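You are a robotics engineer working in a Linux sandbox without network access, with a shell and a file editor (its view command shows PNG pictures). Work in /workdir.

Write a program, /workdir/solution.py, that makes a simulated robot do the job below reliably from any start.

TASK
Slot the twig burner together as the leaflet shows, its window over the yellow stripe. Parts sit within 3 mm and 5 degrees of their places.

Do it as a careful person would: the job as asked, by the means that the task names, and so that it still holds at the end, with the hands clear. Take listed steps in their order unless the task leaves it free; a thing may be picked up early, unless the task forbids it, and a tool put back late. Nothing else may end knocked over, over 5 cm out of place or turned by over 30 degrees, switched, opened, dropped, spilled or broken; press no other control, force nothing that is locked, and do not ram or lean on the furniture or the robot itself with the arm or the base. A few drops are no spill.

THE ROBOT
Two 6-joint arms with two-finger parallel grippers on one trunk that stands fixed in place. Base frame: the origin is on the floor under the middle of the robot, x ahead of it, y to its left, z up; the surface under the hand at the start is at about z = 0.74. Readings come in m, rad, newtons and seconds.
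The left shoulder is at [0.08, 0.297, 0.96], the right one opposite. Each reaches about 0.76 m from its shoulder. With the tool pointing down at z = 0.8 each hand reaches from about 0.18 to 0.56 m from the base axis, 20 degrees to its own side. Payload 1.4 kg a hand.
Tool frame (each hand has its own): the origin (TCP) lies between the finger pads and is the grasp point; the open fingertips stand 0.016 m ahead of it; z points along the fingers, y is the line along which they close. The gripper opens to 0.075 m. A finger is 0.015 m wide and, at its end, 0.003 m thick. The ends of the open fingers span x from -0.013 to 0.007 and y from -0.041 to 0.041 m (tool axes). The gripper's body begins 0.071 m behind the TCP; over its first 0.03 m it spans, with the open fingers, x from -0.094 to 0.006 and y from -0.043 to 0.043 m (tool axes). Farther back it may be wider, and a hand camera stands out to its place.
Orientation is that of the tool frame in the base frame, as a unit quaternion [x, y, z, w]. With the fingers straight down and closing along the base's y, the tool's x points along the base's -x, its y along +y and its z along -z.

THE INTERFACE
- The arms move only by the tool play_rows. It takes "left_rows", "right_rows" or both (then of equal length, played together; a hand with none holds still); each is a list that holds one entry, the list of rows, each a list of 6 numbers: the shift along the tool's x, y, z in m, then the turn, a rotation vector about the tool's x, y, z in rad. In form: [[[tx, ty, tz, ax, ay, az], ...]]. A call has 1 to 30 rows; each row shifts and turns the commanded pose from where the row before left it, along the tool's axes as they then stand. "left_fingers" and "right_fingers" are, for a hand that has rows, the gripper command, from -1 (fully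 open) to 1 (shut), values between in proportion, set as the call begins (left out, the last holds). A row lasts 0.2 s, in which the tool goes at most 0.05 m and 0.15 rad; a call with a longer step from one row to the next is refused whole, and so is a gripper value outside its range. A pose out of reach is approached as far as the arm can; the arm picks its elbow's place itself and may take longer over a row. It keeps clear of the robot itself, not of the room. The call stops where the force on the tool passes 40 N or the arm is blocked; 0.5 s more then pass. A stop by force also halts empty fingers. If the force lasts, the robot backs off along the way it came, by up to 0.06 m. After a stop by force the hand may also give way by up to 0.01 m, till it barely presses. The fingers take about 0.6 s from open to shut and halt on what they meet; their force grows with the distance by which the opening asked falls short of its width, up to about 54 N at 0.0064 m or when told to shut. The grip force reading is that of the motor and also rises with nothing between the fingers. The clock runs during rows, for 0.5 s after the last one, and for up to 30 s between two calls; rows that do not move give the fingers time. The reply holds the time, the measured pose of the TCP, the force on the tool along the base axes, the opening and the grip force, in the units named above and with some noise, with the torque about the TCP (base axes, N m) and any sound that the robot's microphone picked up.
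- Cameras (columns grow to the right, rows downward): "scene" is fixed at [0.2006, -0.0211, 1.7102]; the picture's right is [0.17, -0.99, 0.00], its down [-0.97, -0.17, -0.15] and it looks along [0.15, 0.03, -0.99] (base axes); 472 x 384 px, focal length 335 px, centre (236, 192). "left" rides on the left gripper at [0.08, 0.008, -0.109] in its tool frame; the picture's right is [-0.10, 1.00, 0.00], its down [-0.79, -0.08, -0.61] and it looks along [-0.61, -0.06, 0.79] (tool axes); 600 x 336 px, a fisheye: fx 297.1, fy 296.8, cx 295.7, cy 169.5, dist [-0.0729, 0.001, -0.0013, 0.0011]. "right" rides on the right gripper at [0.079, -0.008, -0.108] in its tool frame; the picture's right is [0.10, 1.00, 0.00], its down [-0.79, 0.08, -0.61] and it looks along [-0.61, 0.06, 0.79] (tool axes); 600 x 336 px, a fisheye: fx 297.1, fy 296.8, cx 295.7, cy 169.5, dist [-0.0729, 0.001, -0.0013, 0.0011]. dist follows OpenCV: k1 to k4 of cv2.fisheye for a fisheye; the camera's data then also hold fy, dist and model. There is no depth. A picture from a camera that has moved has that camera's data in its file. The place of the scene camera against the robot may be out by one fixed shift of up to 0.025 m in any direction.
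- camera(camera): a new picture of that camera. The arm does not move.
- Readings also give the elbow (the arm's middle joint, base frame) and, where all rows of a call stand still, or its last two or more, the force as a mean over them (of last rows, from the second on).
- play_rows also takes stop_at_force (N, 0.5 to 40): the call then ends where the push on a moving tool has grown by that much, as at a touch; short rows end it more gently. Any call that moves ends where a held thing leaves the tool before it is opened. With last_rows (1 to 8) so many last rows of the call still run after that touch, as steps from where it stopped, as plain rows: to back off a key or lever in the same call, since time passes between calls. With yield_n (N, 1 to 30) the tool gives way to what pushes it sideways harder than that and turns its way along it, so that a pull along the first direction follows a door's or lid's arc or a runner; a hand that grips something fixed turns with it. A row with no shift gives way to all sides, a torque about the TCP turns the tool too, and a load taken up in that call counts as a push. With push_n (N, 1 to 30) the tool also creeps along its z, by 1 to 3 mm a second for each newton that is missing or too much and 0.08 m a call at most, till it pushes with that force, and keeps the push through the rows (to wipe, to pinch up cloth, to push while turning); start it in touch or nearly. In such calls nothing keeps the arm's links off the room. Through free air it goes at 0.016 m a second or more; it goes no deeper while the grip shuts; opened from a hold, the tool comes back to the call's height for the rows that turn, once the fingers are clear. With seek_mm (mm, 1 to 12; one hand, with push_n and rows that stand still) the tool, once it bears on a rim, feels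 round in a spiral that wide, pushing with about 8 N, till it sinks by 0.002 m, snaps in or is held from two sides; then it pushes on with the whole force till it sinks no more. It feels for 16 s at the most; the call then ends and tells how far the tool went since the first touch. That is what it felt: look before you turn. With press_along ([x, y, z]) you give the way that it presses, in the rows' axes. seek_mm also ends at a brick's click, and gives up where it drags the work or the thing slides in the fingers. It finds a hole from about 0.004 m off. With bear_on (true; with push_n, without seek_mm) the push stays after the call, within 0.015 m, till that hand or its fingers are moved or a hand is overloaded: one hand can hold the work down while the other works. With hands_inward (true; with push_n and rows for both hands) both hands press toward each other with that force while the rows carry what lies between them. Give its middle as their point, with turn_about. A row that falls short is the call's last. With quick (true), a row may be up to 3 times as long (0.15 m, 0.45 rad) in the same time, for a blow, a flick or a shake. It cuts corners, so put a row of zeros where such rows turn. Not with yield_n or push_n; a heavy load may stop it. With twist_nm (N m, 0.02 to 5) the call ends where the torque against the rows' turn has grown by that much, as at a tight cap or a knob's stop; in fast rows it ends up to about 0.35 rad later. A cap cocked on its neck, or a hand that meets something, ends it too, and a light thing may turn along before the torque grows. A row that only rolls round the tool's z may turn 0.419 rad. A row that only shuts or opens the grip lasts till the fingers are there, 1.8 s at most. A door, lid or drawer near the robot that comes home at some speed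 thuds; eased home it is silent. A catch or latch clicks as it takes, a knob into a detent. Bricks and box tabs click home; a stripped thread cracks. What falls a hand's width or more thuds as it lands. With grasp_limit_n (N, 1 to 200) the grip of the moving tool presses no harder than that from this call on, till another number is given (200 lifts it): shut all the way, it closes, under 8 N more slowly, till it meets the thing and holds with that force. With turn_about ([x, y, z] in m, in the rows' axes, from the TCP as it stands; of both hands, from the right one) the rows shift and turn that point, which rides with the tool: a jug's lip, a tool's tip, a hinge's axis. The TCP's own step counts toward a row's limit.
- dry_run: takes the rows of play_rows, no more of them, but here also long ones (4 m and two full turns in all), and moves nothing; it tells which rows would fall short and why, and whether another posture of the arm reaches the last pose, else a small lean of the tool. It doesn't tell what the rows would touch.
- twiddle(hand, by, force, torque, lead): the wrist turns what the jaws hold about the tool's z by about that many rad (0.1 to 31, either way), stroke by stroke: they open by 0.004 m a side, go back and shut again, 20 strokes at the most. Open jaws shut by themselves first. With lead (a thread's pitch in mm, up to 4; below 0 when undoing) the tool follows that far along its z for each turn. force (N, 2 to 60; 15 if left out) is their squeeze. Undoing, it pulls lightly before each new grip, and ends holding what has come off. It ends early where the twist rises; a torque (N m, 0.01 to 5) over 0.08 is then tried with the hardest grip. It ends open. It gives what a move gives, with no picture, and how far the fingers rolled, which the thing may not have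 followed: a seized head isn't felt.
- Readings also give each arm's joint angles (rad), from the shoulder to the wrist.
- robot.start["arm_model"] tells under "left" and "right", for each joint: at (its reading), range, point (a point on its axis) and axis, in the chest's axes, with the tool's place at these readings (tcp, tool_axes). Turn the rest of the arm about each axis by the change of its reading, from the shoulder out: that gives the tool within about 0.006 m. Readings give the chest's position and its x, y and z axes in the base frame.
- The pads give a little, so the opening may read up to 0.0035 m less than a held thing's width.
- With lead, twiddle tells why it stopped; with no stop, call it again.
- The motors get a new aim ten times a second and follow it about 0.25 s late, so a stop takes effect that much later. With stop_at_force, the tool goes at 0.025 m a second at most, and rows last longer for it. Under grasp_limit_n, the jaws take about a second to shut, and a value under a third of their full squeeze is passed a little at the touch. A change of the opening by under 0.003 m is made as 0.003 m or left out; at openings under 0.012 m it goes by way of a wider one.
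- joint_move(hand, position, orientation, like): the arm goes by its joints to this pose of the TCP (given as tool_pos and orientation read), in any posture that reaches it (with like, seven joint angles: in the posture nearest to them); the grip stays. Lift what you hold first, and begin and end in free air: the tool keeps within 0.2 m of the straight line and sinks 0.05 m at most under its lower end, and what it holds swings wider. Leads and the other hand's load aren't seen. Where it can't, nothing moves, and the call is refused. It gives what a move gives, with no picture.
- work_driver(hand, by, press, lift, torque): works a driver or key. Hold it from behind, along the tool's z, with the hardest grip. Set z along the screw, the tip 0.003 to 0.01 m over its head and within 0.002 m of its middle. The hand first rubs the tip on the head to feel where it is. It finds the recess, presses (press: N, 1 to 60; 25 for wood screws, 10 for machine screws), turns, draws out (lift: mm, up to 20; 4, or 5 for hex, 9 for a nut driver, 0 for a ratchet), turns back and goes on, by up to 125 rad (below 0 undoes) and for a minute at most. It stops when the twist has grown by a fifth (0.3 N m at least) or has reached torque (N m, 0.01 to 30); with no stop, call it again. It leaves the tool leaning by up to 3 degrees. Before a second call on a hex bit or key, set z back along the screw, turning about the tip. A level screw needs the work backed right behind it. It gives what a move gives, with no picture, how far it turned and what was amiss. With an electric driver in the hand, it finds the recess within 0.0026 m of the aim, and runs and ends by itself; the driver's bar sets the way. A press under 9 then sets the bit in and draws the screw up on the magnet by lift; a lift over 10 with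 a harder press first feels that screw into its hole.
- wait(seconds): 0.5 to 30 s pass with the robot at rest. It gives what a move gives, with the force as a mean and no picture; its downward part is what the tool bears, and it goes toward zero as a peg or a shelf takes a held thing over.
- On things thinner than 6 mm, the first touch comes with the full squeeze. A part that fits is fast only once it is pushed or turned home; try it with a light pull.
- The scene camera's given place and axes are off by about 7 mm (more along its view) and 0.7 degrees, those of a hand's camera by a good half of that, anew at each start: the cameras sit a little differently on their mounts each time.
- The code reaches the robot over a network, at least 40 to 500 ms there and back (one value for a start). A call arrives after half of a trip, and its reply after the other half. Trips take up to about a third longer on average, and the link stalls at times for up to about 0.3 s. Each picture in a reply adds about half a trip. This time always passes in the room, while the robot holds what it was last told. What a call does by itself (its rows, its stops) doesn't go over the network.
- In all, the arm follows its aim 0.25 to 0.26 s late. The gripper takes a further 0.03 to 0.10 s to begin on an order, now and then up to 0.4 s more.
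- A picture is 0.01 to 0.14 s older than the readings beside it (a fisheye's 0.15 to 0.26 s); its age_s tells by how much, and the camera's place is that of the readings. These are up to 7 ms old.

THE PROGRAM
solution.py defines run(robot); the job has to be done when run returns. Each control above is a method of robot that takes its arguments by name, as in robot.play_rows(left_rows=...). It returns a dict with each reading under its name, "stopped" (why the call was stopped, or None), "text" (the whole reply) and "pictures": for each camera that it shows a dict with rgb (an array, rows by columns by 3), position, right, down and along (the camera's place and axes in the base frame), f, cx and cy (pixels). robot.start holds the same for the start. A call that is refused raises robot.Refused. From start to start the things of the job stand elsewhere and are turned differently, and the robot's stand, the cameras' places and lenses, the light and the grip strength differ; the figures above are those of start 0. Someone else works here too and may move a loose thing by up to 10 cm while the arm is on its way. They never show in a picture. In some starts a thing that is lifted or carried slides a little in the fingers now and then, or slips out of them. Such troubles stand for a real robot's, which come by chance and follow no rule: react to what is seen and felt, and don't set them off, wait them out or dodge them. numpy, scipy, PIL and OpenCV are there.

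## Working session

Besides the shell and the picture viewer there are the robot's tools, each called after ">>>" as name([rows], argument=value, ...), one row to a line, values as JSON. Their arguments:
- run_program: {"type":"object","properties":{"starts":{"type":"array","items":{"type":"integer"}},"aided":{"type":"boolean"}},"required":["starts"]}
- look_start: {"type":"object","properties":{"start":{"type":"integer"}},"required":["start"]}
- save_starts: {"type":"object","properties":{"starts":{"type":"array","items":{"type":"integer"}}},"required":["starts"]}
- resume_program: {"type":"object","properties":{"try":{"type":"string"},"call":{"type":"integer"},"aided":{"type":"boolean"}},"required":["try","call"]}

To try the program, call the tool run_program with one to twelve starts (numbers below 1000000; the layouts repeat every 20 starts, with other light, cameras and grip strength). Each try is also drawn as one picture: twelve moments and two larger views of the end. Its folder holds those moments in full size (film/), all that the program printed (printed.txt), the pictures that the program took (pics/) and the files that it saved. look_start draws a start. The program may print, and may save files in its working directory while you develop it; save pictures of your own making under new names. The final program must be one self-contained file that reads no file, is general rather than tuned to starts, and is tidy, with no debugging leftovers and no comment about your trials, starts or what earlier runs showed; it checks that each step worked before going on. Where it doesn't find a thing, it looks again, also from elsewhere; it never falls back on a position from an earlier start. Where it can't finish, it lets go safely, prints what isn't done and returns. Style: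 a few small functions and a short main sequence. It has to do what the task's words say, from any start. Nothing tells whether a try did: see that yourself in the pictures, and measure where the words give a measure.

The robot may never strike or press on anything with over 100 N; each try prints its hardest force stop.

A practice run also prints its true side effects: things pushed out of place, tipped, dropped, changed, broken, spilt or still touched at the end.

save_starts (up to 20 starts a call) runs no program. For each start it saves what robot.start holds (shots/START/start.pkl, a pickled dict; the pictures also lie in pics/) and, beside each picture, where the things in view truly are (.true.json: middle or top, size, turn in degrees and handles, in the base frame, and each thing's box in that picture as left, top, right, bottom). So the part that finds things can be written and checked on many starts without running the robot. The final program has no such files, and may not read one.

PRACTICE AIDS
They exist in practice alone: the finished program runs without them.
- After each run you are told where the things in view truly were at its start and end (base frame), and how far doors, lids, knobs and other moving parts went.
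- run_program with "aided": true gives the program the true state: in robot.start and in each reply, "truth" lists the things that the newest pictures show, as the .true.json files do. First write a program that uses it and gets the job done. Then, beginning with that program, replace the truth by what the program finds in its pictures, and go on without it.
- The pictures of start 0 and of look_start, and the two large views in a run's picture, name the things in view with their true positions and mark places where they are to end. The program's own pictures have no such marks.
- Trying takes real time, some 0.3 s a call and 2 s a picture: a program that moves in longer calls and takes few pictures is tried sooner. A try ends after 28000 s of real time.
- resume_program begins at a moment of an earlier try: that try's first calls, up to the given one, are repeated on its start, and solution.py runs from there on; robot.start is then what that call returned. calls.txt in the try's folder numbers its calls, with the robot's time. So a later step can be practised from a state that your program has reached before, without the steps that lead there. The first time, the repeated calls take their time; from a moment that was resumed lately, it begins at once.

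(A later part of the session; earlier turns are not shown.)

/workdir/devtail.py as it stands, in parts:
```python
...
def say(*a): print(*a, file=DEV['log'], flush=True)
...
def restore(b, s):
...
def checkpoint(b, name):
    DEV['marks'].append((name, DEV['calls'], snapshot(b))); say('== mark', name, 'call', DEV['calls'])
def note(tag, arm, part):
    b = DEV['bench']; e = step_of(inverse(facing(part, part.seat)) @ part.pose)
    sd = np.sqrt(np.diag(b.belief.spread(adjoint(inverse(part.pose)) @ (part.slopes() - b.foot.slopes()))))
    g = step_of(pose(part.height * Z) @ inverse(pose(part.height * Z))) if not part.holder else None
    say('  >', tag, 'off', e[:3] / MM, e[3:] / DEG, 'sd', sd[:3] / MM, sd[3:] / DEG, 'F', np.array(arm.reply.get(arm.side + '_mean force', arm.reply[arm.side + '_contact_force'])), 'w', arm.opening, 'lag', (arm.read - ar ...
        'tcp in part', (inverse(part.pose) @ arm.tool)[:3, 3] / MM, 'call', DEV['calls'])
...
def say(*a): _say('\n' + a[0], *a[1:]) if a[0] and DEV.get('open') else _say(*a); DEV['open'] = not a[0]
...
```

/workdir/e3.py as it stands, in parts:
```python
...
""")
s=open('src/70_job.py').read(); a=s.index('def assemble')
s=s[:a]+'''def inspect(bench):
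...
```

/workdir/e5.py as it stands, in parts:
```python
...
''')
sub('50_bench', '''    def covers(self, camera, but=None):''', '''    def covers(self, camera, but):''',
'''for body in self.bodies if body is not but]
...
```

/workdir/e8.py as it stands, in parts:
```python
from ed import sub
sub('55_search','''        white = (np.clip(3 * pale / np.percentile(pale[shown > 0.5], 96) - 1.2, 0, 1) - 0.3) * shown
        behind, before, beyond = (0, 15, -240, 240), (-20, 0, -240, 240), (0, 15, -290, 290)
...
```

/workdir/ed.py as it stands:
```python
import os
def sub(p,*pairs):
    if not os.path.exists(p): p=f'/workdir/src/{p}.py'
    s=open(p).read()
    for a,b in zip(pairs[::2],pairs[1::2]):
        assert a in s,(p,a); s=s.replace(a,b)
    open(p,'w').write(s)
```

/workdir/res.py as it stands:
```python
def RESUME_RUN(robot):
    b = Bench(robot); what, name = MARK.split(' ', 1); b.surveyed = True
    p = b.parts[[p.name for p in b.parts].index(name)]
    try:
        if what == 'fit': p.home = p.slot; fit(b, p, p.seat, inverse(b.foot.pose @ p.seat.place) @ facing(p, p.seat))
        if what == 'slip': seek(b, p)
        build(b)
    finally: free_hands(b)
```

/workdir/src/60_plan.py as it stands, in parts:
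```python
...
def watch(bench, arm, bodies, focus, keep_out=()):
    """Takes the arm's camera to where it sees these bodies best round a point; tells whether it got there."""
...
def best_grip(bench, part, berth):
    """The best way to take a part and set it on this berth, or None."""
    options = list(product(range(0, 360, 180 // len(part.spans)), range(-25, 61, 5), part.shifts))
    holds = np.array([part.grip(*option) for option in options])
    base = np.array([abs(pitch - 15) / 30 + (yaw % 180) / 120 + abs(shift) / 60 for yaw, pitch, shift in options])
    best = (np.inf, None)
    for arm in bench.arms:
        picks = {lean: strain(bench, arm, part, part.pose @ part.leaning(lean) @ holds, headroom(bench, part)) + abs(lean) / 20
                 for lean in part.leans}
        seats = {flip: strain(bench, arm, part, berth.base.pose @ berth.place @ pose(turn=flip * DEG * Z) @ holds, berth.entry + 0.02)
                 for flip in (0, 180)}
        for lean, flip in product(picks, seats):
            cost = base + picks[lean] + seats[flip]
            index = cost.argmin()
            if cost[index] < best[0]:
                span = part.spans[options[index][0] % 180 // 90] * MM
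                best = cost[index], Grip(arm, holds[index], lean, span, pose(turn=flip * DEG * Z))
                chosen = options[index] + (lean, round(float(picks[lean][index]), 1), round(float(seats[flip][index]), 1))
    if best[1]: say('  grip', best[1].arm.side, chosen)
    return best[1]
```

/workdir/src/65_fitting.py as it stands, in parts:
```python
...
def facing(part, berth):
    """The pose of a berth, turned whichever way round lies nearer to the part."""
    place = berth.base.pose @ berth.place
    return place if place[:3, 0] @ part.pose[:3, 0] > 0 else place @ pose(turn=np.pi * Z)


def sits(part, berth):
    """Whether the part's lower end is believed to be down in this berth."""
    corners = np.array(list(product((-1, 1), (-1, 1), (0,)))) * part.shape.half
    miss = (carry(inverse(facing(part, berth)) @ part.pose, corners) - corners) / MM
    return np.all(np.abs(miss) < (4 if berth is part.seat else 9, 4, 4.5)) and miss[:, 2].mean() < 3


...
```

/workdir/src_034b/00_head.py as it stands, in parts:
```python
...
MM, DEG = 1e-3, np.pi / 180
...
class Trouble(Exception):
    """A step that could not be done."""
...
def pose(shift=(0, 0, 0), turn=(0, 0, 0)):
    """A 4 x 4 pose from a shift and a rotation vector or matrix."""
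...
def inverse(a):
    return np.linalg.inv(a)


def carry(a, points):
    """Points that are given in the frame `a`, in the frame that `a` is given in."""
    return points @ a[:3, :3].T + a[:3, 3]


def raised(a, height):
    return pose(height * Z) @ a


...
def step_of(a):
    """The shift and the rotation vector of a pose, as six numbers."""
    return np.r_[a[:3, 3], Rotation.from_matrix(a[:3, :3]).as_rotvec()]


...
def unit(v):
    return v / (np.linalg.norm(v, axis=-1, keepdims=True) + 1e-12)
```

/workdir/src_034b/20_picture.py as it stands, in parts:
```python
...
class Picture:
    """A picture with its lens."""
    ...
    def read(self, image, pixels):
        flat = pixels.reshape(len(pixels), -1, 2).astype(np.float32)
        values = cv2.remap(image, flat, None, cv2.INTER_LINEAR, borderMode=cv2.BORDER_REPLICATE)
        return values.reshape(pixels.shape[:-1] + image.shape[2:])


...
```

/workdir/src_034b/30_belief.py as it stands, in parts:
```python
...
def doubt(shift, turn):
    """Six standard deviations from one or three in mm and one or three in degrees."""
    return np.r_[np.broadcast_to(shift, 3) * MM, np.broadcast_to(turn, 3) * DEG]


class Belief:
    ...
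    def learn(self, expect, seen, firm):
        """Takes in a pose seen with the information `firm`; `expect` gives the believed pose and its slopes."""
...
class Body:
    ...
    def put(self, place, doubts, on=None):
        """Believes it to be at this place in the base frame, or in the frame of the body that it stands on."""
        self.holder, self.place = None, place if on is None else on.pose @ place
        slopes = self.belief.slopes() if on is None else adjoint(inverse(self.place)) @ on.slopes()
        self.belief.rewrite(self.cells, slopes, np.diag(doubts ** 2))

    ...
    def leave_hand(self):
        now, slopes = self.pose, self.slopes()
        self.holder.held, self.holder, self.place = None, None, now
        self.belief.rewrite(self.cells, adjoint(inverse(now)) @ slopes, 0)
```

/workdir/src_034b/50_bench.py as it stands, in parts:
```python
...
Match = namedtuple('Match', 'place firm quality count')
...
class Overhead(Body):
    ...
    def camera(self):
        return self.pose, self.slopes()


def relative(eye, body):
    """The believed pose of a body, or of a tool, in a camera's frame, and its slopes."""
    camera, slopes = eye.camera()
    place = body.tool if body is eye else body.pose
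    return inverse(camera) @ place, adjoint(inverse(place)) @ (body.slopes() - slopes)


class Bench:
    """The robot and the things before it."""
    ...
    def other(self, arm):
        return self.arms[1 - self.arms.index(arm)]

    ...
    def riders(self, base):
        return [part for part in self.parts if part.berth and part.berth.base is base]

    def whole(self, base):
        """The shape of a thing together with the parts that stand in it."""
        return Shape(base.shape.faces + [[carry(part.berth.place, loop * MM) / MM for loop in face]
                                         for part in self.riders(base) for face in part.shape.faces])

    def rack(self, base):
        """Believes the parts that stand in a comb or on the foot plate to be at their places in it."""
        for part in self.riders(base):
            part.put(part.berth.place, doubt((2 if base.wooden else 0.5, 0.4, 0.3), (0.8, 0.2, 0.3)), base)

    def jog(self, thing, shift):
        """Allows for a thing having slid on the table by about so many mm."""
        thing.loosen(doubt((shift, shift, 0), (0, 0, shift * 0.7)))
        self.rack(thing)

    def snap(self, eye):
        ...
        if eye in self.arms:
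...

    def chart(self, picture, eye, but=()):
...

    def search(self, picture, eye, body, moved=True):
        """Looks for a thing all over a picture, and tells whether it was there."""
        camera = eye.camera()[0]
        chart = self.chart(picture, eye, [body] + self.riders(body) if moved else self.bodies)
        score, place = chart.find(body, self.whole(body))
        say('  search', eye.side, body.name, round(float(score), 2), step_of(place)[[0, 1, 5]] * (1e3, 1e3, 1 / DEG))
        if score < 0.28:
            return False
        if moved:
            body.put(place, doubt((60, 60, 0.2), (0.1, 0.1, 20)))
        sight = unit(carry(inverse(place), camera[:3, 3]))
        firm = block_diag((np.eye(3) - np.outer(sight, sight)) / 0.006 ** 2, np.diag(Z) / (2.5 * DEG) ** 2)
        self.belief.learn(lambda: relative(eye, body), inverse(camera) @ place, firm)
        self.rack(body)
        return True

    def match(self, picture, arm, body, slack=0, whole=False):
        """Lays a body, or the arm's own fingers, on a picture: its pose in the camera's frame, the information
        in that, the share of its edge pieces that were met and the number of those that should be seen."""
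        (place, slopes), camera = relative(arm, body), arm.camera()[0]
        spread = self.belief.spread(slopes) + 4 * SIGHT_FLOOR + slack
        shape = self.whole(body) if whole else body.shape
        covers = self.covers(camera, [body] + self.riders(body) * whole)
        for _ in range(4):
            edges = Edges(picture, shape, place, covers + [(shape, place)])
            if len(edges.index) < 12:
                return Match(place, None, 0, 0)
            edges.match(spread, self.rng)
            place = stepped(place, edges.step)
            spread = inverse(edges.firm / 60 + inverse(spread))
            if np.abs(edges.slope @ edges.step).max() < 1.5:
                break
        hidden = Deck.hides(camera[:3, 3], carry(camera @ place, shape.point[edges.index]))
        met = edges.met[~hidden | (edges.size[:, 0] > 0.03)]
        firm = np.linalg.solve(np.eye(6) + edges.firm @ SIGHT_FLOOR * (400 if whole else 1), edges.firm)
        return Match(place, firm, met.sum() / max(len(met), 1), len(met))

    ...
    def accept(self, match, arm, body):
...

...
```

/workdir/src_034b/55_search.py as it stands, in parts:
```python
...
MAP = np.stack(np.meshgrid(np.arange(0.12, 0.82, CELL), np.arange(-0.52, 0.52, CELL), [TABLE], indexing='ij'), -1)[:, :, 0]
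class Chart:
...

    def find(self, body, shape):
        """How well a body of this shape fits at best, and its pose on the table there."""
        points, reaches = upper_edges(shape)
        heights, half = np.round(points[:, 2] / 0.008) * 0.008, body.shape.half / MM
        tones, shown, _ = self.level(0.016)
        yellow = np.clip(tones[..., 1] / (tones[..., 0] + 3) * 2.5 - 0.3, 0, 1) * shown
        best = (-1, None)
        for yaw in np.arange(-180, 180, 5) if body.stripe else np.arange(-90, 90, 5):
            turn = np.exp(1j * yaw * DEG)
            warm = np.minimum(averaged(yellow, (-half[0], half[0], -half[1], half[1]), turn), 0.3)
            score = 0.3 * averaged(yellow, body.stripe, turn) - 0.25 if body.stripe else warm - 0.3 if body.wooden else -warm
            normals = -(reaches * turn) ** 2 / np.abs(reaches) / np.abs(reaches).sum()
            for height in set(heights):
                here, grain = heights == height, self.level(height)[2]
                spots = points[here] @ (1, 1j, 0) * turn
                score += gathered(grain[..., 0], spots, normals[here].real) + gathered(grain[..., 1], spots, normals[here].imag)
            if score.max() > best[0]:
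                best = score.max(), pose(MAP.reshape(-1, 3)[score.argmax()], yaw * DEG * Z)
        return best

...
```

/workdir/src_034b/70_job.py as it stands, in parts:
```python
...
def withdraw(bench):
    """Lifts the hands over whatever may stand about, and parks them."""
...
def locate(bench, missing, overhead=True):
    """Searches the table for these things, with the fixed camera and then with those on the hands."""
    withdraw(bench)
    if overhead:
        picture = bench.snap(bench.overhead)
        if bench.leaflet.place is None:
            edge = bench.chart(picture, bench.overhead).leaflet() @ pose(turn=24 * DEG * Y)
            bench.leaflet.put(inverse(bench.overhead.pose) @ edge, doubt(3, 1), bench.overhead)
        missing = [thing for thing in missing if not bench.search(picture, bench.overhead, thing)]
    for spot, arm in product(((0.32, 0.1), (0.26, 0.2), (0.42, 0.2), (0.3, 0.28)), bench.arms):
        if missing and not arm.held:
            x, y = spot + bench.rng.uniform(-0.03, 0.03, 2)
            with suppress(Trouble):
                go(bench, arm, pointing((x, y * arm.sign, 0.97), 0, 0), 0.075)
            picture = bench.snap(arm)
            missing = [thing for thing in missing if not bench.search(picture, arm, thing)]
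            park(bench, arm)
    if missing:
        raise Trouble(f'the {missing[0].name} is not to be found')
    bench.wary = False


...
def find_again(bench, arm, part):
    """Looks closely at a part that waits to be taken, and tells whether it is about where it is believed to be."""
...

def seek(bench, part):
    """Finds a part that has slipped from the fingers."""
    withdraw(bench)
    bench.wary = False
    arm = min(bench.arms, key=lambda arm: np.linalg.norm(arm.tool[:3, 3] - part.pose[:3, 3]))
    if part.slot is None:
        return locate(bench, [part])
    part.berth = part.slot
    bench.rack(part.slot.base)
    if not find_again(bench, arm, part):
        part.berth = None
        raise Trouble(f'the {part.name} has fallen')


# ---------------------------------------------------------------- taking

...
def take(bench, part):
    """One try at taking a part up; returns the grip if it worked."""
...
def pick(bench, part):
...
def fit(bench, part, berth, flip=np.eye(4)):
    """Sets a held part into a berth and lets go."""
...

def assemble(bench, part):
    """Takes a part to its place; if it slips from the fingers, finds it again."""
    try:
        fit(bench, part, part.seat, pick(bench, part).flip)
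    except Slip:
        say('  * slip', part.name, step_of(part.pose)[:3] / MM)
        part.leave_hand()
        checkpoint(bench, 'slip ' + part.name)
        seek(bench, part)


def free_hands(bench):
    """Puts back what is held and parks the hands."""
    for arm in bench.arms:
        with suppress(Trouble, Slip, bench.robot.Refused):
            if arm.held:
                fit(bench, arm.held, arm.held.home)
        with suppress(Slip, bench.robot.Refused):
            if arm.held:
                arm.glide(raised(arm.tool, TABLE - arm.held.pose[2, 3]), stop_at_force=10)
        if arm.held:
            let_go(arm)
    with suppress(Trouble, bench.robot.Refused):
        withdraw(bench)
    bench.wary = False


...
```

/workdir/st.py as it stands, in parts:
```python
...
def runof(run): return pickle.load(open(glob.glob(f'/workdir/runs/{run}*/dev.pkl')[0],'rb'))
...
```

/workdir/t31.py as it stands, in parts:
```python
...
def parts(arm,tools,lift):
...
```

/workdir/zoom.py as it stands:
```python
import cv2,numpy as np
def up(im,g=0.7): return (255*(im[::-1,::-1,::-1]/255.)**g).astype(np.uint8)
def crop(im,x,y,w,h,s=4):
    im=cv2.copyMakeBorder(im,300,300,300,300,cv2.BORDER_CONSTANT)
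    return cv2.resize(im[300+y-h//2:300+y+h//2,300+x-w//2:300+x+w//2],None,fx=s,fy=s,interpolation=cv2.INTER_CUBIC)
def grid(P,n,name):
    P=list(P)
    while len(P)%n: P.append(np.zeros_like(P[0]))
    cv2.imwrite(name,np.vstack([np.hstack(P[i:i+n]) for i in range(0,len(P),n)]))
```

View /workdir/runs/037_start101/film.png

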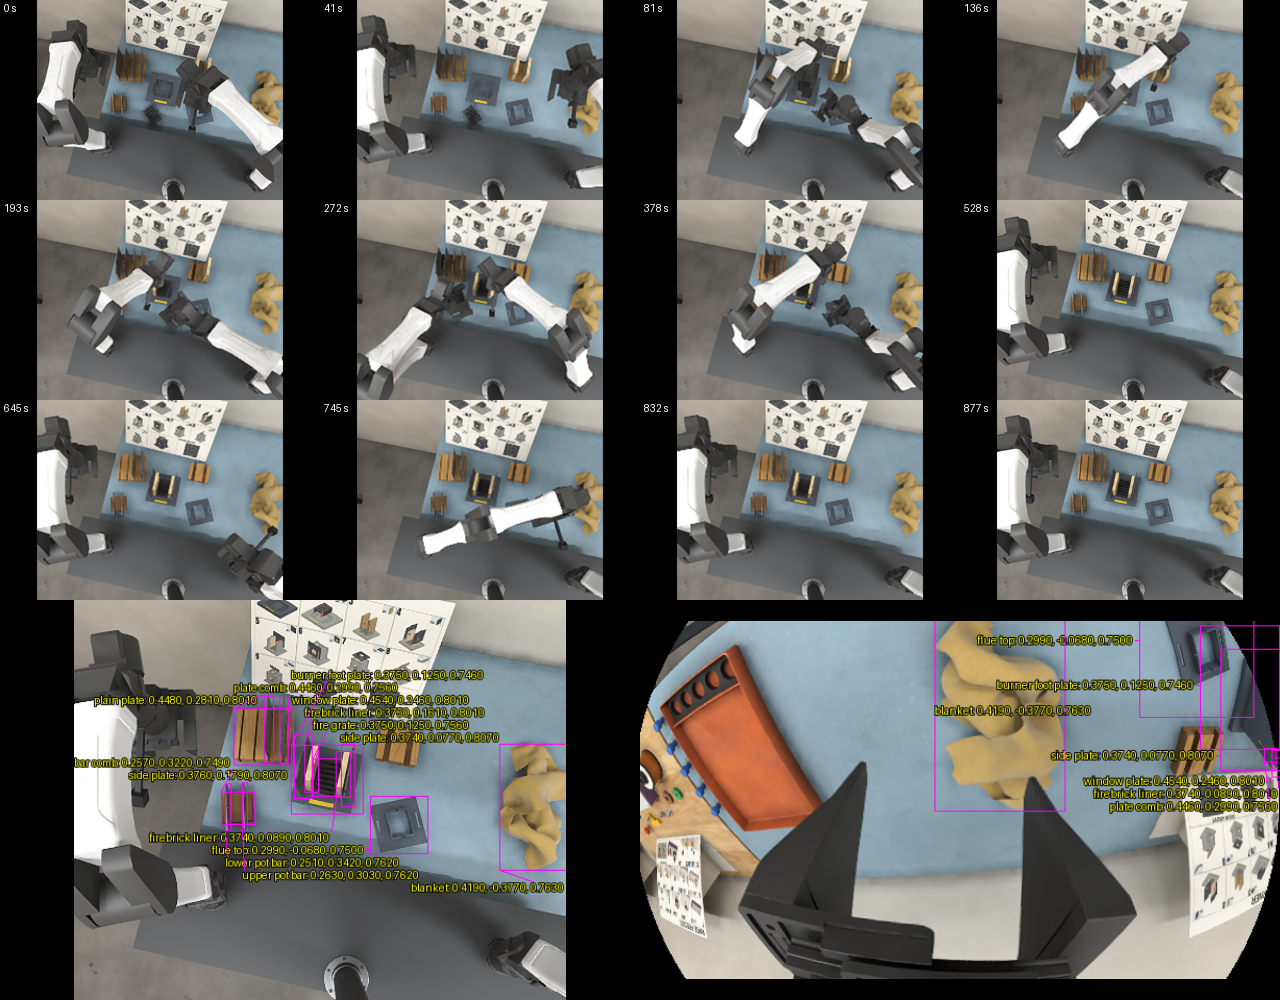

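```bash
cd /workdir && grep start /tmp/bs.out | cut -c1-200 | head -40; cat show.py | head -40; python3 show.py 037_start130 1,2 raw=1
```

```text
026_start42 ['LEAF[ 14. -66.]2']
028_start74 ['wrong bar comb 0.32 623']
032_start89 ['LEAF[   8. -174.]2', 'miss plate comb 0.22 74', 'miss flue top 0.24 350', 'miss fire grate 0.27 3']
"""show.py TRY looks... : overlays"""
import sys,glob,pickle,cv2,numpy as np
from zoom import grid
d=pickle.load(open(glob.glob(f'/workdir/runs/{sys.argv[1]}*/dev.pkl')[0],'rb')); out=[]
opt=dict(a.split('=') for a in sys.argv[2:] if '=' in a); s=float(opt.get('s',1.5)); raw='raw' in opt
for i in [int(a) for a in sys.argv[2:] if '=' not in a]:
    L=d['looks'][i]; im=(255*(L['data']['rgb'][:,:,::-1]/255.)**float(opt.get('g',.7))).astype(np.uint8); im=cv2.resize(im,None,fx=s,fy=s,interpolation=cv2.INTER_CUBIC); c=None
    for name,r,px,al,sh in L['seen']:
        if opt.get('at','?') in name: c=px.mean(0)
        for p,a,w in zip(px,al,sh):
            if not raw: cv2.line(im,tuple(int(v) for v in ((p-.4*a+.5)*s-.5)*16),tuple(int(v) for v in ((p+.4*a+.5)*s-.5)*16),((0,255,0) if r else (0,255,255)) if w>.4 else (0,0,255),1,cv2.LINE_AA,4)
    if 'at' in opt:
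        c=(300,168) if c is None else c; w,h=int(opt.get('w',800)),int(opt.get('h',640)); im=cv2.copyMakeBorder(im,h,h,w,w,0); x,y=int(c[0]*s+w/2),int(c[1]*s+h/2); im=im[y:y+h,x:x+w]
    im=np.ascontiguousarray(im[::-1,::-1]) if 'dist' in L['data'] else im; cv2.putText(im,str(i),(5,22),0,.7,(255,0,255),2); out.append(im)
grid(out,int(opt.get('n',2)),'/workdir/view/a.png')Traceback (most recent call last):
  File "/workdir/show.py", line 6, in <module>
    for i in [int(a) for a in sys.argv[2:] if '=' not in a]:
              ~~~^^^
ValueError: invalid literal for int() with base 10: '1,2'
```

View /workdir/view/a.png

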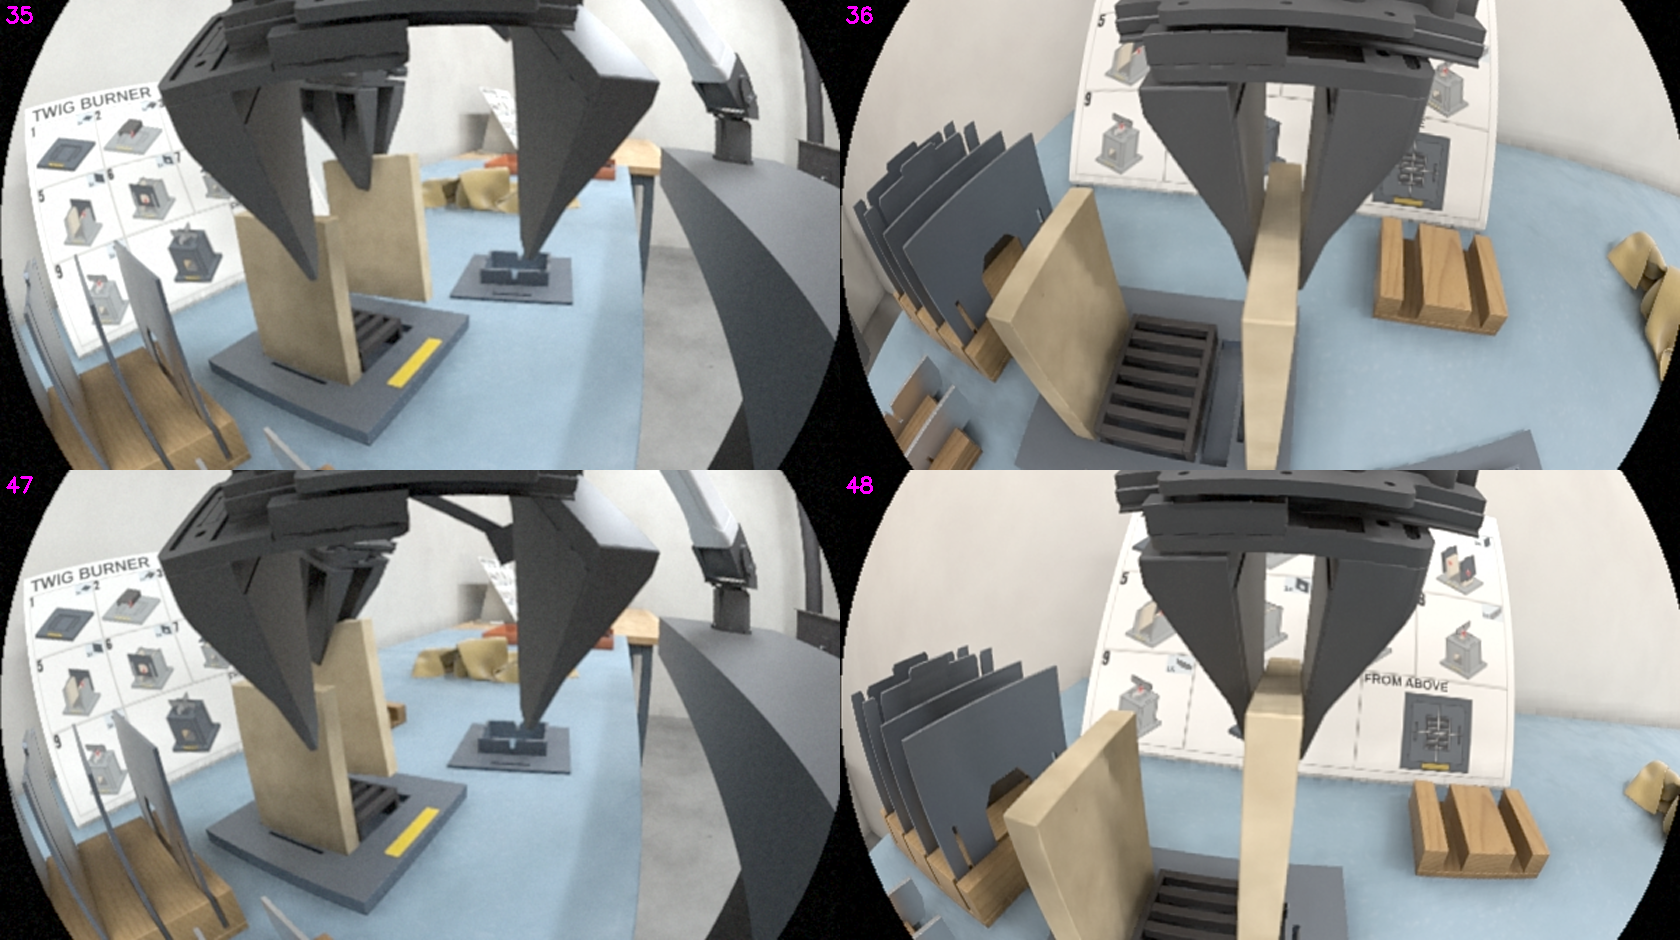

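```bash
cd /workdir && python3 show.py 037_start130 0 1 2 3 s=1.2
```

```text
Traceback (most recent call last):
  File "/workdir/show.py", line 15, in <module>
    grid(out,int(opt.get('n',2)),'/workdir/view/a.png')
    ~~~~^^^^^^^^^^^^^^^^^^^^^^^^^^^^^^^^^^^^^^^^^^^^^^^
  File "/workdir/zoom.py", line 9, in grid
    cv2.imwrite(name,np.vstack([np.hstack(P[i:i+n]) for i in range(0,len(P),n)]))
                                ~~~~~~~~~^^^^^^^^^^
ValueError: all the input array dimensions except for the concatenation axis must match exactly, but along dimension 0, the array at index 0 has size 461 and the array at index 1 has size 403
```

View /workdir/view/a.png

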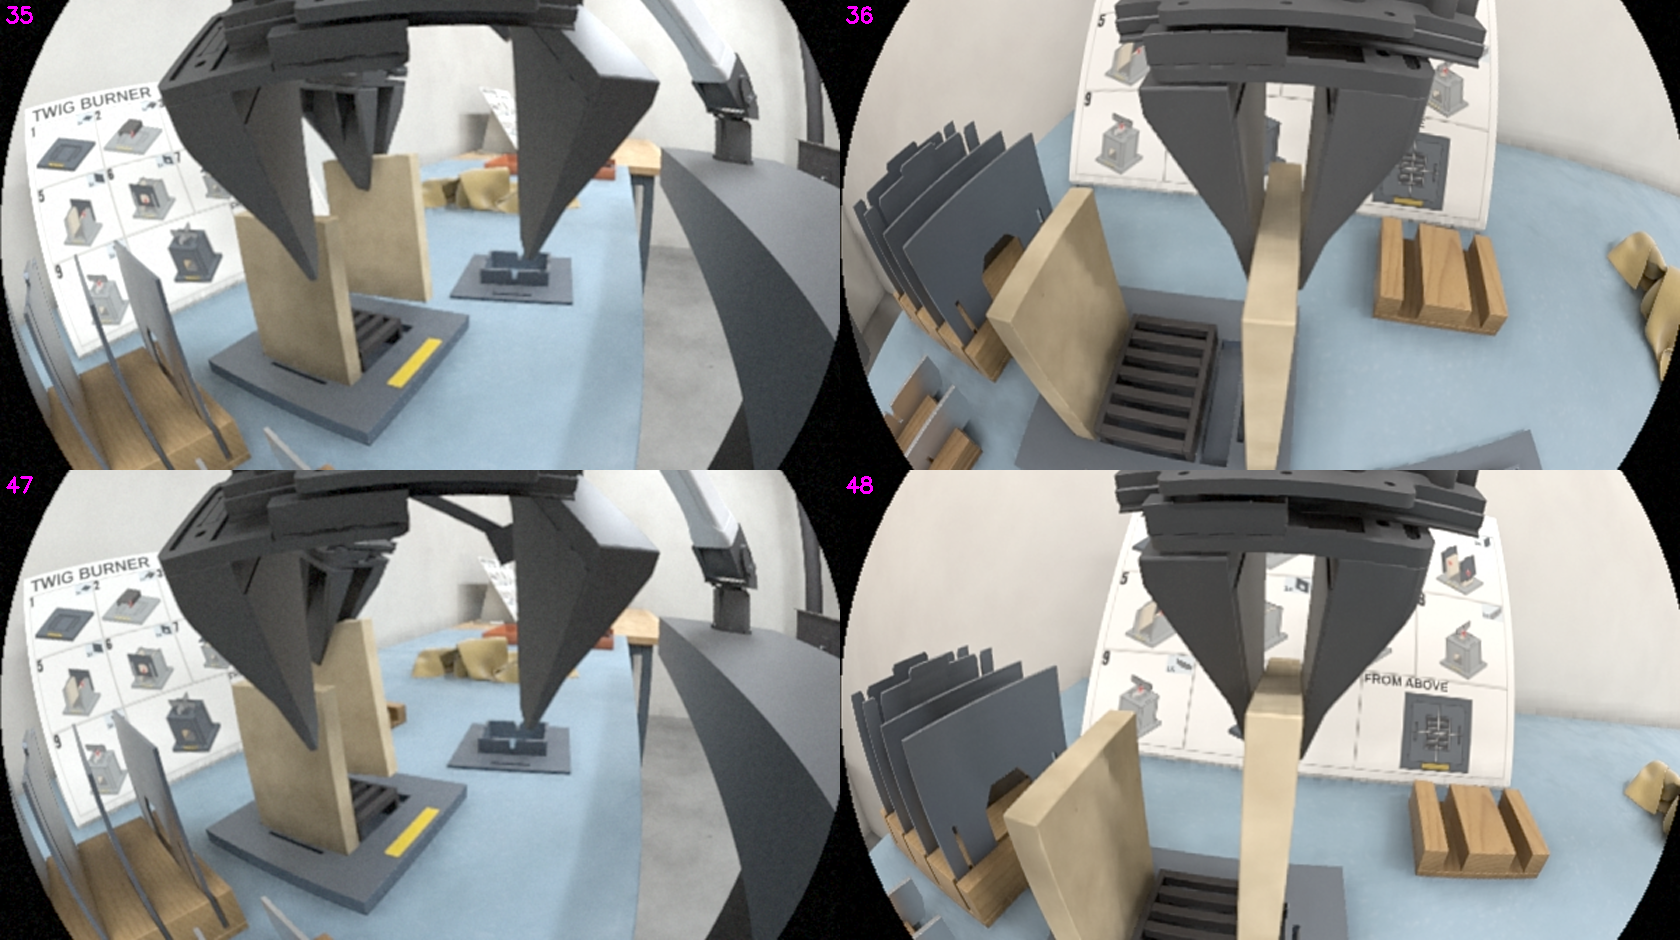

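```bash
cd /workdir && python3 show.py 037_start130 1 2 s=1.2 && echo ok
```

```text
ok
```

View /workdir/view/a.png

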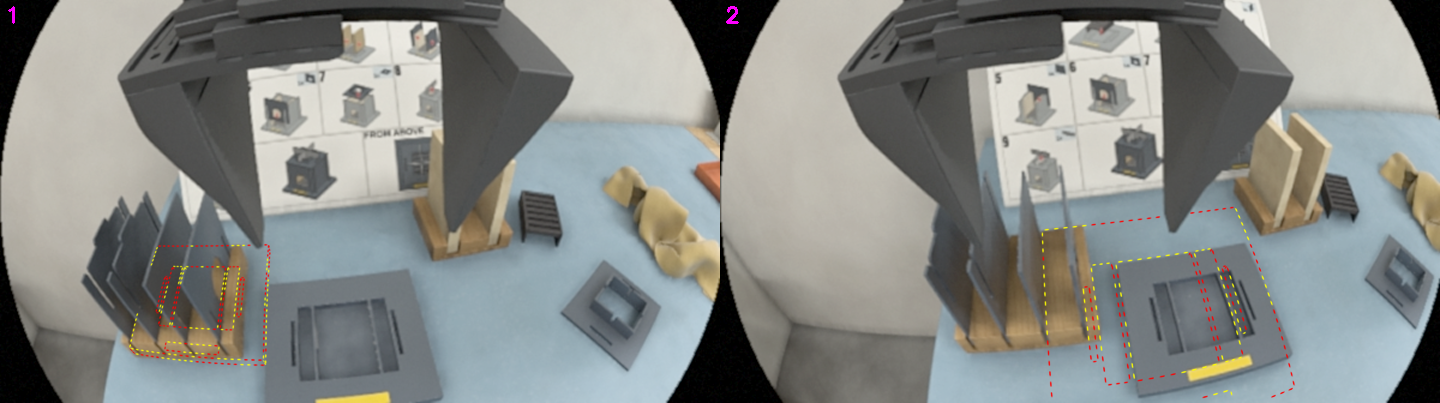

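```bash
cd /workdir && grep -A7 "mark slip" runs/037_start133/log.txt | cut -c1-220; echo; grep -B9 -A5 "mark slip" runs/037_start101/log.txt | cut -c1-220 | sed 's/  */ /g'; grep -B3 -A4 "mark slip" runs/037_start136/log.txt | cut -c1-220| sed 's/  */ /g'
```

```text
== mark slip plain plate call 280

look 73 l | foot plate ok n31 q0.76 d0.8/0.1 | plate comb ok n32 q0.74 d0.8/0.0 | plain plate NO n113 q0.44 d0.0/0.0 
look 74 l | foot plate ok n18 q0.74 d0.4/0.0 | plate comb ok n214 q0.69 d1.4/0.1 | plain plate NO n122 q0.47 d0.0/0.0 
  * setback the plain plate has fallen

look 75 l | foot plate ok n107 q0.73 d1.1/0.1 | left side plate ok n158 q0.64 d0.6/0.3 | right side plate ok n146 q0.72 d0.5/0.7 
look 76 r | foot plate ok n100 q0.75 d1.2/0.1 | left side plate ok n137 q0.68 d0.1/0.0 | right side plate ok n159 q0.70 d0.1/0.2 

look 53 l | foot plate ok n72 q0.75 d1.5/0.2 | plate comb ok n14 q0.87 d0.7/0.1 | left side plate ok n150 q0.81 d0.2/0.2 
 grip left (0, 15, 0, 0, 0.0, 0.0)

look 54 l | foot plate ok n14 q0.74 d0.2/0.0 | plate comb ok n117 q0.75 d1.1/0.0 | left side plate ok n79 q0.78 d0.9/0.2 
look 55 l | foot plate ok n14 q0.80 d0.3/0.0 | plate comb ok n126 q0.76 d0.8/0.2 | left side plate ok n136 q0.72 d0.9/0.3 
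look 56 l | foot plate ok n19 q0.85 d0.3/0.0 | plate comb ok n118 q0.79 d0.3/0.1 | left side plate ok n146 q0.75 d1.1/0.3 
 > gripped off [ 68.5 144. 1.2] [-0. -0. 9.] sd [0.9 0.5 0.4] [0.2 0.2 0.2] F [-0.8 0.1 -0.1] w 0.0027 lag [-1.9 -2. -0.5] tcp in part [ -1.3 0.4 131.5] call 217
 ! 218 play_rows stopped in row 4 (left hand): the held thing left the tool; the commanded pose is now the measured one
 * slip left side plate [436.4 321.1 788.2]
== mark slip left side plate call 218

look 57 l | foot plate ok n102 q0.70 d0.2/0.0 | plate comb ok n18 q0.70 d7.2/0.1 | left side plate ok n155 q0.79 d1.8/0.1 
== mark pick left side plate call 222
 grip left (0, 15, 0, 0, 0.0, 0.0)

--
 > lifted off [ 54.9 142.1 45. ] [-0. 0.7 8.9] sd [2.9 0.7 1. ] [0.2 1.1 0.3] F [ 0.7 0.4 -4.1] w 0.0027 lag [ -5.1 0.2 -10.6] tcp in part [ -0.6 0.1 131.6] call 235

look 63 l | foot plate ok n66 q0.82 d0.3/0.0 | left side plate ok n94 q0.69 d1.1/0.1 
== mark fit left side plate call 238

look 64 r | foot plate ok n141 q0.80 d1.8/0.1 | left side plate ok n141 q0.78 d4.1/0.8 | fire grate ok n60 q0.73 d0.1/0.0 | left liner ok n60 q0.84 d0.5/0.1 | right side plate ok n156 q0.77 d0.4/0.2 
look 65 l | foot plate ok n70 q0.81 d1.4/0.1 | left side plate ok n95 q0.66 d0.0/0.0 | fire grate ok n163 q0.62 d0.5/0.2 | left liner ok n71 q0.81 d0.2/0.2 | right liner ok n75 q0.83 d0.3/0.3 | right side plate ok n138 q
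 ! 245 play_rows stopped in row 2 (left hand): the held thing left the tool; the commanded pose is now the measured one
 * slip left side plate [374.9 176.5 761.4]
== mark slip left side plate call 245

look 66 l | foot plate NO n94 q0.50 d0.0/0.0 | plate comb ok n58 q0.81 d9.1/0.2 | left side plate NO n140 q0.26 d0.0/0.0 
look 67 l | foot plate ok n121 q0.62 d0.9/0.1 | plate comb ok n171 q0.81 d0.6/0.3 | left side plate NO n172 q0.23 d0.0/0.0 
 * setback the left side plate has fallen

 > gripped off [-158. -95.1 -122.1] [ 0.1 0.1 71.1] sd [0.8 0.5 0.4] [0.5 0.2 0.2] F [-0.4 0.4 -0. ] w 0.0025 lag [-2.3 -0.2 -3. ] tcp in part [-32.1 -0.4 34.5] call 587
 ! 588 play_rows stopped in row 5 (left hand): the held thing left the tool; the commanded pose is now the measured one
 * slip upper pot bar [359. 183.5 774.4]
== mark slip upper pot bar call 588

look 156 l | foot plate ok n118 q0.77 d0.3/0.0 | bar comb ok n39 q0.79 d0.2/0.3 | upper pot bar ok n63 q0.57 d2.2/0.3 
== mark pick upper pot bar call 592
 grip left (0, 20, -30, 0, 0.0, 0.1)
```

```bash
cd /workdir && python3 show.py 037_start133 73 74 s=2.2 at=plain w=700 h=560 && grep -A12 "mark pick plain plate call 295" runs/037_start133/log.txt | cut -c1-200 | sed 's/  */ /g'
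```

```text
== mark pick plain plate call 295
 grip left (0, 60, -12, 0, 0.0, 1.4)

look 78 l | foot plate ok n35 q0.68 d1.3/0.1 | plain plate ok n108 q0.52 d5.8/0.7 
 grip left (0, 60, -12, 0, 0.0, 1.4)

look 79 l | plain plate ok n48 q0.62 d1.8/0.7 
look 80 l | plain plate ok n46 q0.65 d0.9/0.1 
look 81 l | foot plate ok n19 q0.86 d1.0/0.1 | plain plate ok n58 q0.62 d1.1/0.1 
 > gripped off [-161.9 -5.4 -6.1] [ 0.1 0.1 87.4] sd [1.6 0.6 0.3] [0.2 0.2 0.3] F [-0.8 -0. -0. ] w 0.0029 lag [0.1 0.7 0.8] tcp in part [-16.9 0.6 106.6] call 307

look 82 l | plain plate ok n68 q0.67 d2.7/1.0 
 > lifted off [-161.2 -0.9 39.2] [ 0.9 -0.8 86.8] sd [2.8 0.9 1.7] [0.2 1.1 0.3] F [-2.4 0.9 -3. ] w 0.0029 lag [-14.5 0.4 -26.9] tcp in part [-17.9 -0.1 107.1] call 311
```

View /workdir/view/a.png

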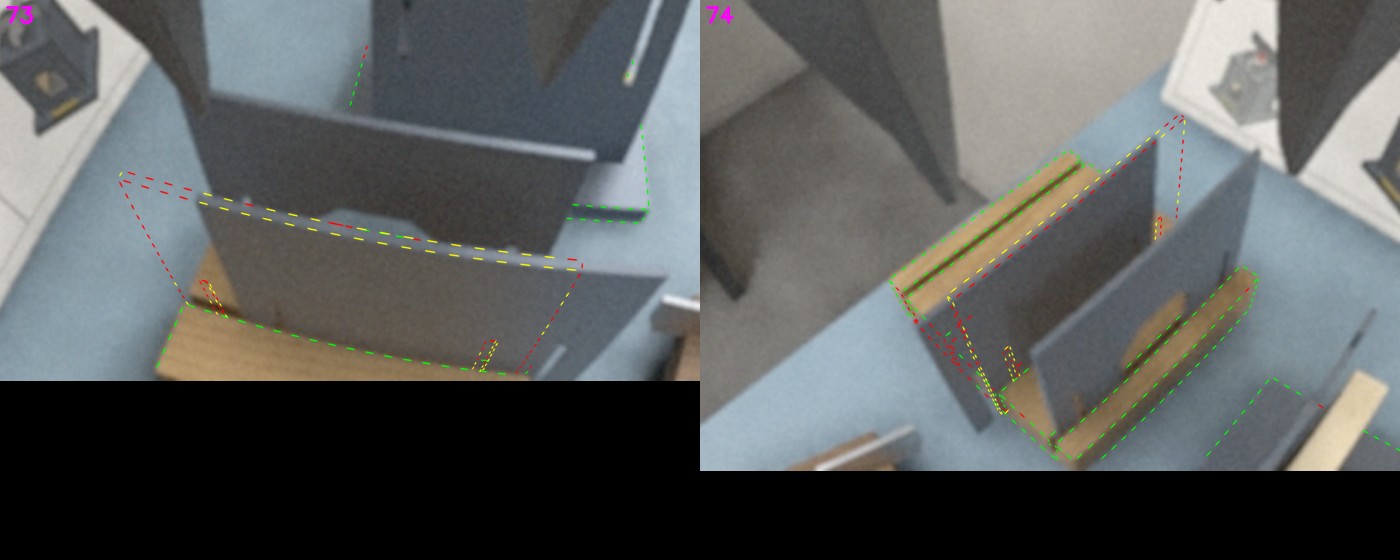

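```bash
cd /workdir && cat > e9.py <<'E'
from ed import sub
sub('55_search',
'''    def find(self, body, shape):
        """How well a body of this shape fits at best, and its pose on the table there."""''',
'''    def find(self, body, shape, anywhere=True):
        """How well a body of this shape fits at best, anywhere or near its believed place, and its pose there."""''',
'''        best = (-1, None)
        for yaw in np.arange(-180, 180, 5) if body.stripe else np.arange(-90, 90, 5):
''',
'''        best, yaws = (-1, None), np.arange(-180, 180, 5) if body.stripe else np.arange(-90, 90, 5)
        for yaw in yaws if anywhere else step_of(body.pose)[5] / DEG + np.arange(-12, 13, 4):
''',
'''            normals = -(reaches''',
'''            if not anywhere:
                score = score / 2 - 20 * np.sum((MAP - body.pose[:3, 3]) ** 2, 2)
            normals = -(reaches''',
'''        """How well a body of this shape fits at best, anywhere or near its believed place, and its pose there."""
''','''        """A rough match, in the camera's frame, of a body that stands anywhere or near its believed place."""
''',
'''        return best

    def leaflet''','''        place = self.back @ best[1]
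        sight = unit(inverse(place)[:3, 3])
        return Match(place, block_diag((np.eye(3) - np.outer(sight, sight)) / 0.006 ** 2, np.diag(Z) / (2.5 * DEG) ** 2), best[0], 0)

    def leaflet''')
s=open('src/50_bench.py').read()
a=s.index('    def search(self, picture'); b=s.index('    def match(self, picture')
s=s[:a]+'''    def search(self, picture, eye, body):
        """Looks for a thing all over a picture, and tells whether it was there."""
        rough = self.chart(picture, eye, [body] + self.riders(body)).find(body, self.whole(body))
        say('  search', eye.side, body.name, round(float(rough.quality), 2), step_of(eye.camera()[0] @ rough.place)[[0, 1, 5]] * (1e3, 1e3, 1 / DEG))
        if rough.quality < 0.28:
            return False
        body.put(eye.camera()[0] @ rough.place, doubt((60, 60, 0.2), (0.1, 0.1, 20)))
        self.belief.learn(lambda: relative(eye, body), rough.place, rough.firm)
        self.rack(body)
        return True

    def take_bearing(self, arm):
        """Learns from the foot plate where an arm's camera truly is, and tells whether the plate was seen."""
        picture = self.snap(arm)
        rough = self.chart(picture, arm, self.bodies).find(self.foot, self.whole(self.foot), anywhere=False)
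        match = self.match(picture, arm, self.foot, rough=rough)
        say('  bearing', arm.side, round(float(rough.quality), 2), round(float(match.quality), 2), match.count)
        return match.quality > 0.6 and self.accept(match, arm, self.foot)

'''+s[b:]
open('src/50_bench.py','w').write(s)
sub('50_bench',
"    def match(self, picture, arm, body, slack=0, whole=False):","    def match(self, picture, arm, body, slack=0, whole=False, rough=None):",
"""        shape = self.whole(body) if whole else body.shape
""","""        if rough:
            place, spread = rough.place, inverse(rough.firm + inverse(spread))
        shape = self.whole(body) if whole else body.shape
""")
sub('70_job',
"""            picture = bench.snap(arm)
            if bench.search(picture, arm, bench.foot, moved=False) and bench.sight(picture, arm, bench.foot):
                break""","""            if bench.take_bearing(arm):
                break""")
E
PYTHONPATH=. python3 e9.py && cat > t34.py <<'E'
"""offline: bearings in all runs"""
from st import *
import dev
from multiprocessing import Pool
def one(r):
    cv2.setNumThreads(1)
    d=runof(r); out=[]; seen=set()
    for i,L in enumerate(d['looks'][:9]):
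        if L['side']=='scene' or L['side'] in seen: continue
        if [o for o in L['state']['bodies'][:4]+L['state']['bodies'][4:5]+L['state']['bodies'][11:12] if o['place'] is None] or not L['state']['extra']['wary']: continue
        seen.add(L['side'])
        class R: start=d['start']
        b=Bench(R); restore(b,L['state']); arm=b.arms[L['side']=='right']; log=[]; dev.say=lambda *a: log.append(a)
        b.snap=lambda arm: Picture(L['data'])
        ok=b.take_bearing(arm); out.append((bool(ok),)+log[-1][2:])
    return r,out
if __name__=='__main__':
    rs=[r.split('/')[1] for r in sorted(glob.glob('runs/0*')) if r[5:8] in ('028','032','034','037')]
    with Pool(2) as p: res=p.map(one,rs)
    v=np.array([o[1:] for r,out in res for o in out if o[0]]); print(len(v),np.percentile(v,[0,10,50,90],axis=0))
    for r,out in res:
        if not all(o[0] for o in out) or '130' in r: print(r,out)
E
export OMP_NUM_THREADS=1 OPENBLAS_NUM_THREADS=1; time python3 t34.py
```

```text
93 [[  0.27   0.71 167.  ]
 [  0.48   0.78 269.  ]
 [  0.62   0.82 278.  ]
 [  0.68   0.85 282.  ]]
037_start130 [(True, 0.27, 0.84, 216)]
real	0m27.776s
user	0m47.205s
sys	0m3.171s
```

```bash
cd /workdir && cat > e9.py <<'E'
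from ed import sub
s=open('src/70_job.py').read()
a=s.index('def seek(bench, part):'); b=s.index('# ---------------------------------------------------------------- taking')
s=s[:a]+'''def landings(bench, part):
    """Where a part may have dropped and stayed upright: for its seat and for its comb, guesses as `put` takes them."""
    seat, wide = part.seat, doubt((5, 3, 2), (4, 2, 2))
    groups = [[(raised(seat.place, height), wide, seat.base) for height in (0, seat.entry / 2, seat.entry)]]
    if part.slot:
        slots = [other.slot for other in bench.parts if other.slot and other.slot.base is part.slot.base]
        groups += [[(slot.place @ pose(shift * X), doubt((10, 0.4, 1), (1, 1.5, 0.4)), slot.base)
                    for slot in slots for shift in (0, -0.025, 0.025) if slot not in [other.berth for other in bench.parts]]]
    return sorted(groups, key=lambda group: np.linalg.norm((group[0][2].pose @ group[0][0] - part.pose)[:2, 3]))


def recognise(bench, arm, part, guesses):
    """Believes a part to be near whichever of these guesses a picture bears out best, and tells whether one does."""
    base, matches = guesses[0][2], []
    part.put(*guesses[0])
    watch(bench, arm, [part, base], carry(part.pose, part.shape.middle))
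    picture = bench.snap(arm)
    bench.jog(base, 3)
    bench.sight(picture, arm, base)
    for guess in guesses:
        part.put(*guess)
        matches.append(bench.match(picture, arm, part))
    best = np.argmax([match.quality * match.count / (match.count + 10) for match in matches])
    say('  guesses', np.array([m.quality * 100 for m in matches]), matches[best].count)
    part.put(*guesses[best])
    return matches[best].quality > 0.57 and bench.accept(matches[best], arm, part)


def seek(bench, part):
    """Finds a part that has left the fingers or is not where it stood."""
    part.berth = None
    withdraw(bench)
    for _, guesses in product(range(2), landings(bench, part)):
        arm = min(bench.arms, key=lambda arm: np.linalg.norm((arm.tool - guesses[0][2].pose)[:2, 3]))
        bench.wary = True
        if recognise(bench, arm, part, guesses):
            bench.wary = False
            if find_again(bench, arm, part):
                part.berth = part.seat if sits(part, part.seat) else None
                return
    if part.slot:
        raise Trouble(f'the {part.name} has fallen')
    locate(bench, [part])


'''+s[b:]
open('src/70_job.py','w').write(s)
E
PYTHONPATH=. python3 e9.py; grep -n "def pick" -A12 src/70_job.py
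```

```text
186:def pick(bench, part):
187-    for turn in range(5):
188-        grip = take(bench, part)
189-        if grip:
190-            return grip
191-        locate(bench, [base_of(part)], overhead=turn % 2 == 0)
192-    raise Trouble(f'the {part.name} could not be taken up')
193-
194-
195-# ---------------------------------------------------------------- fitting
196-
197-def fit(bench, part, berth, flip=np.eye(4)):
198-    """Sets a held part into a berth and lets go."""
```

```bash
cd /workdir && cat > e9.py <<'E'
from ed import sub
s=open('src/70_job.py').read()
a=s.index('def pick(bench, part):'); b=s.index('# ---------------------------------------------------------------- fitting')
s=s[:a]+s[b:]
a=s.index('def assemble(bench, part):'); b=s.index('def free_hands')
s=s[:a]+'''def assemble(bench, part):
    """Takes a part to its place; where it is not found, slips from the fingers or stays askew, looks for it again."""
    for turn in range(7):
        try:
            grip = take(bench, part)
            if grip:
                fit(bench, part, part.seat, grip.flip)
        except Slip:
            say('  * slip', part.name, step_of(part.pose)[:3] / MM)
            part.leave_hand()
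            checkpoint(bench, 'slip ' + part.name)
        if part.berth and not part.done and turn % 3 < 2:
            locate(bench, [part.berth.base], overhead=turn % 3 == 0)
        elif not part.done:
            seek(bench, part, overhead=turn % 2 == 0)
        if part.done:
            return
    raise Trouble(f'the {part.name} could not be taken to its place')


'''+s[b:]
open('src/70_job.py','w').write(s)
sub('70_job',
"def seek(bench, part):","def seek(bench, part, overhead):",
"    locate(bench, [part])\n","    locate(bench, [part], overhead)\n",
'''    groups = [[(raised(seat.place, height), wide, seat.base) for height in (0, seat.entry / 2, seat.entry)]]
    if part.slot:
''','''    near = np.linalg.norm((part.pose - facing(part, seat))[:2, 3]) < 0.06
    groups = [[(raised(seat.place, height), wide, seat.base) for height in (0, seat.entry / 2, seat.entry)]] * int(near)
    if part.slot:
''',
"    return sorted(groups, key=lambda group: np.linalg.norm((group[0][2].pose @ group[0][0] - part.pose)[:2, 3]))\n","    return groups\n")
sub('res.py',"seek(b, p)","seek(b, p, True)")
E
PYTHONPATH=. python3 e9.py; cat > res4.py <<'E'
def RESUME_RUN(robot):
    b = Bench(robot); what, name = MARK.split(' ', 1); b.surveyed = True
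    p = b.parts[[p.name for p in b.parts].index(name)]
    seek(b, p, True); note('found', b.arms[0], p); say('done', p.done)
    if not p.done: assemble(b, p)
    else: assemble(b, b.parts[b.parts.index(p) + 1])
E
python3 build.py resume 037_start101 'slip left side plate' res4.py
```

```text
call 245
```

>>> resume_program(try="037_start101", call=245)

```text
start 101: the program ran to its end; ended at 477 s after 4 calls; force stops 0; side effects: none; picture: runs/038_start101/film.png
truly, at the start (base frame, m): side plate middle [0.437, 0.353, 0.808], turned 9.0 degrees; side plate middle [0.443, 0.317, 0.808], turned 9.0 degrees; plain plate middle [0.448, 0.281, 0.801], turned 9.0 degrees; window plate middle [0.454, 0.246, 0.801], turned 9.0 degrees; fire grate middle [0.236, 0.15, 0.752], turned 139.0 degrees; firebrick liner middle [0.491, -0.005, 0.803], turned -89.0 degrees; firebrick liner middle [0.492, -0.057, 0.803], turned -89.0 degrees; flue top middle [0.299, -0.068, 0.75], turned 114.0 degrees; lower pot bar middle [0.251, 0.342, 0.762], turned 17.0 degrees; upper pot bar middle [0.263, 0.303, 0.762], turned 17.0 degrees; bar comb middle [0.257, 0.322, 0.749], turned -73.0 degrees; burner foot plate middle [0.375, 0.125, 0.746], turned -90.0 degrees; plate comb middle [0.446, 0.299, 0.756], turned -81.0 degrees; liner comb middle [0.491, -0.031, 0.752], turned -89.0 degrees; leaflet middle [0.665, 0.151, 0.873], turned -93.0 degrees
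truly, at the end (base frame, m): side plate middle [0.374, 0.077, 0.807], turned 0.0 degrees; side plate middle [0.376, 0.179, 0.807], turned 0.0 degrees; plain plate middle [0.448, 0.281, 0.801], turned 9.0 degrees; window plate middle [0.454, 0.246, 0.801], turned 9.0 degrees; fire grate middle [0.375, 0.125, 0.756], turned 90.0 degrees; firebrick liner middle [0.375, 0.161, 0.801], turned -90.0 degrees; firebrick liner middle [0.374, 0.089, 0.801], turned -90.0 degrees; flue top middle [0.299, -0.068, 0.75], turned 114.0 degrees; lower pot bar middle [0.251, 0.342, 0.762], turned 17.0 degrees; upper pot bar middle [0.263, 0.303, 0.762], turned 17.0 degrees; bar comb middle [0.257, 0.322, 0.749], turned -73.0 degrees; blanket middle [0.419, -0.377, 0.763], its own corners [[0.283, -0.374, 0.741], [0.389, -0.422, 0.741], [0.487, -0.33, 0.745], [0.446, -0.462, 0.741]], 21% lying open; plate comb middle [0.446, 0.299, 0.756], turned -81.0 degrees; burner foot plate middle [0.375, 0.125, 0.746], turned -90.0 degrees
solution.py:227: RuntimeWarning: invalid value encountered in divide
  red, green, blue = np.moveaxis(255 * (self.rgb / 255 * np.clip(white.mean() / white, 0.87, 1.15)) ** 2.2, 2, 0)
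ValueError: The truth value of an array with more than one element is ambiguous. Use a.any() or a.all()
calls 249 pics 0 cpu 0
```

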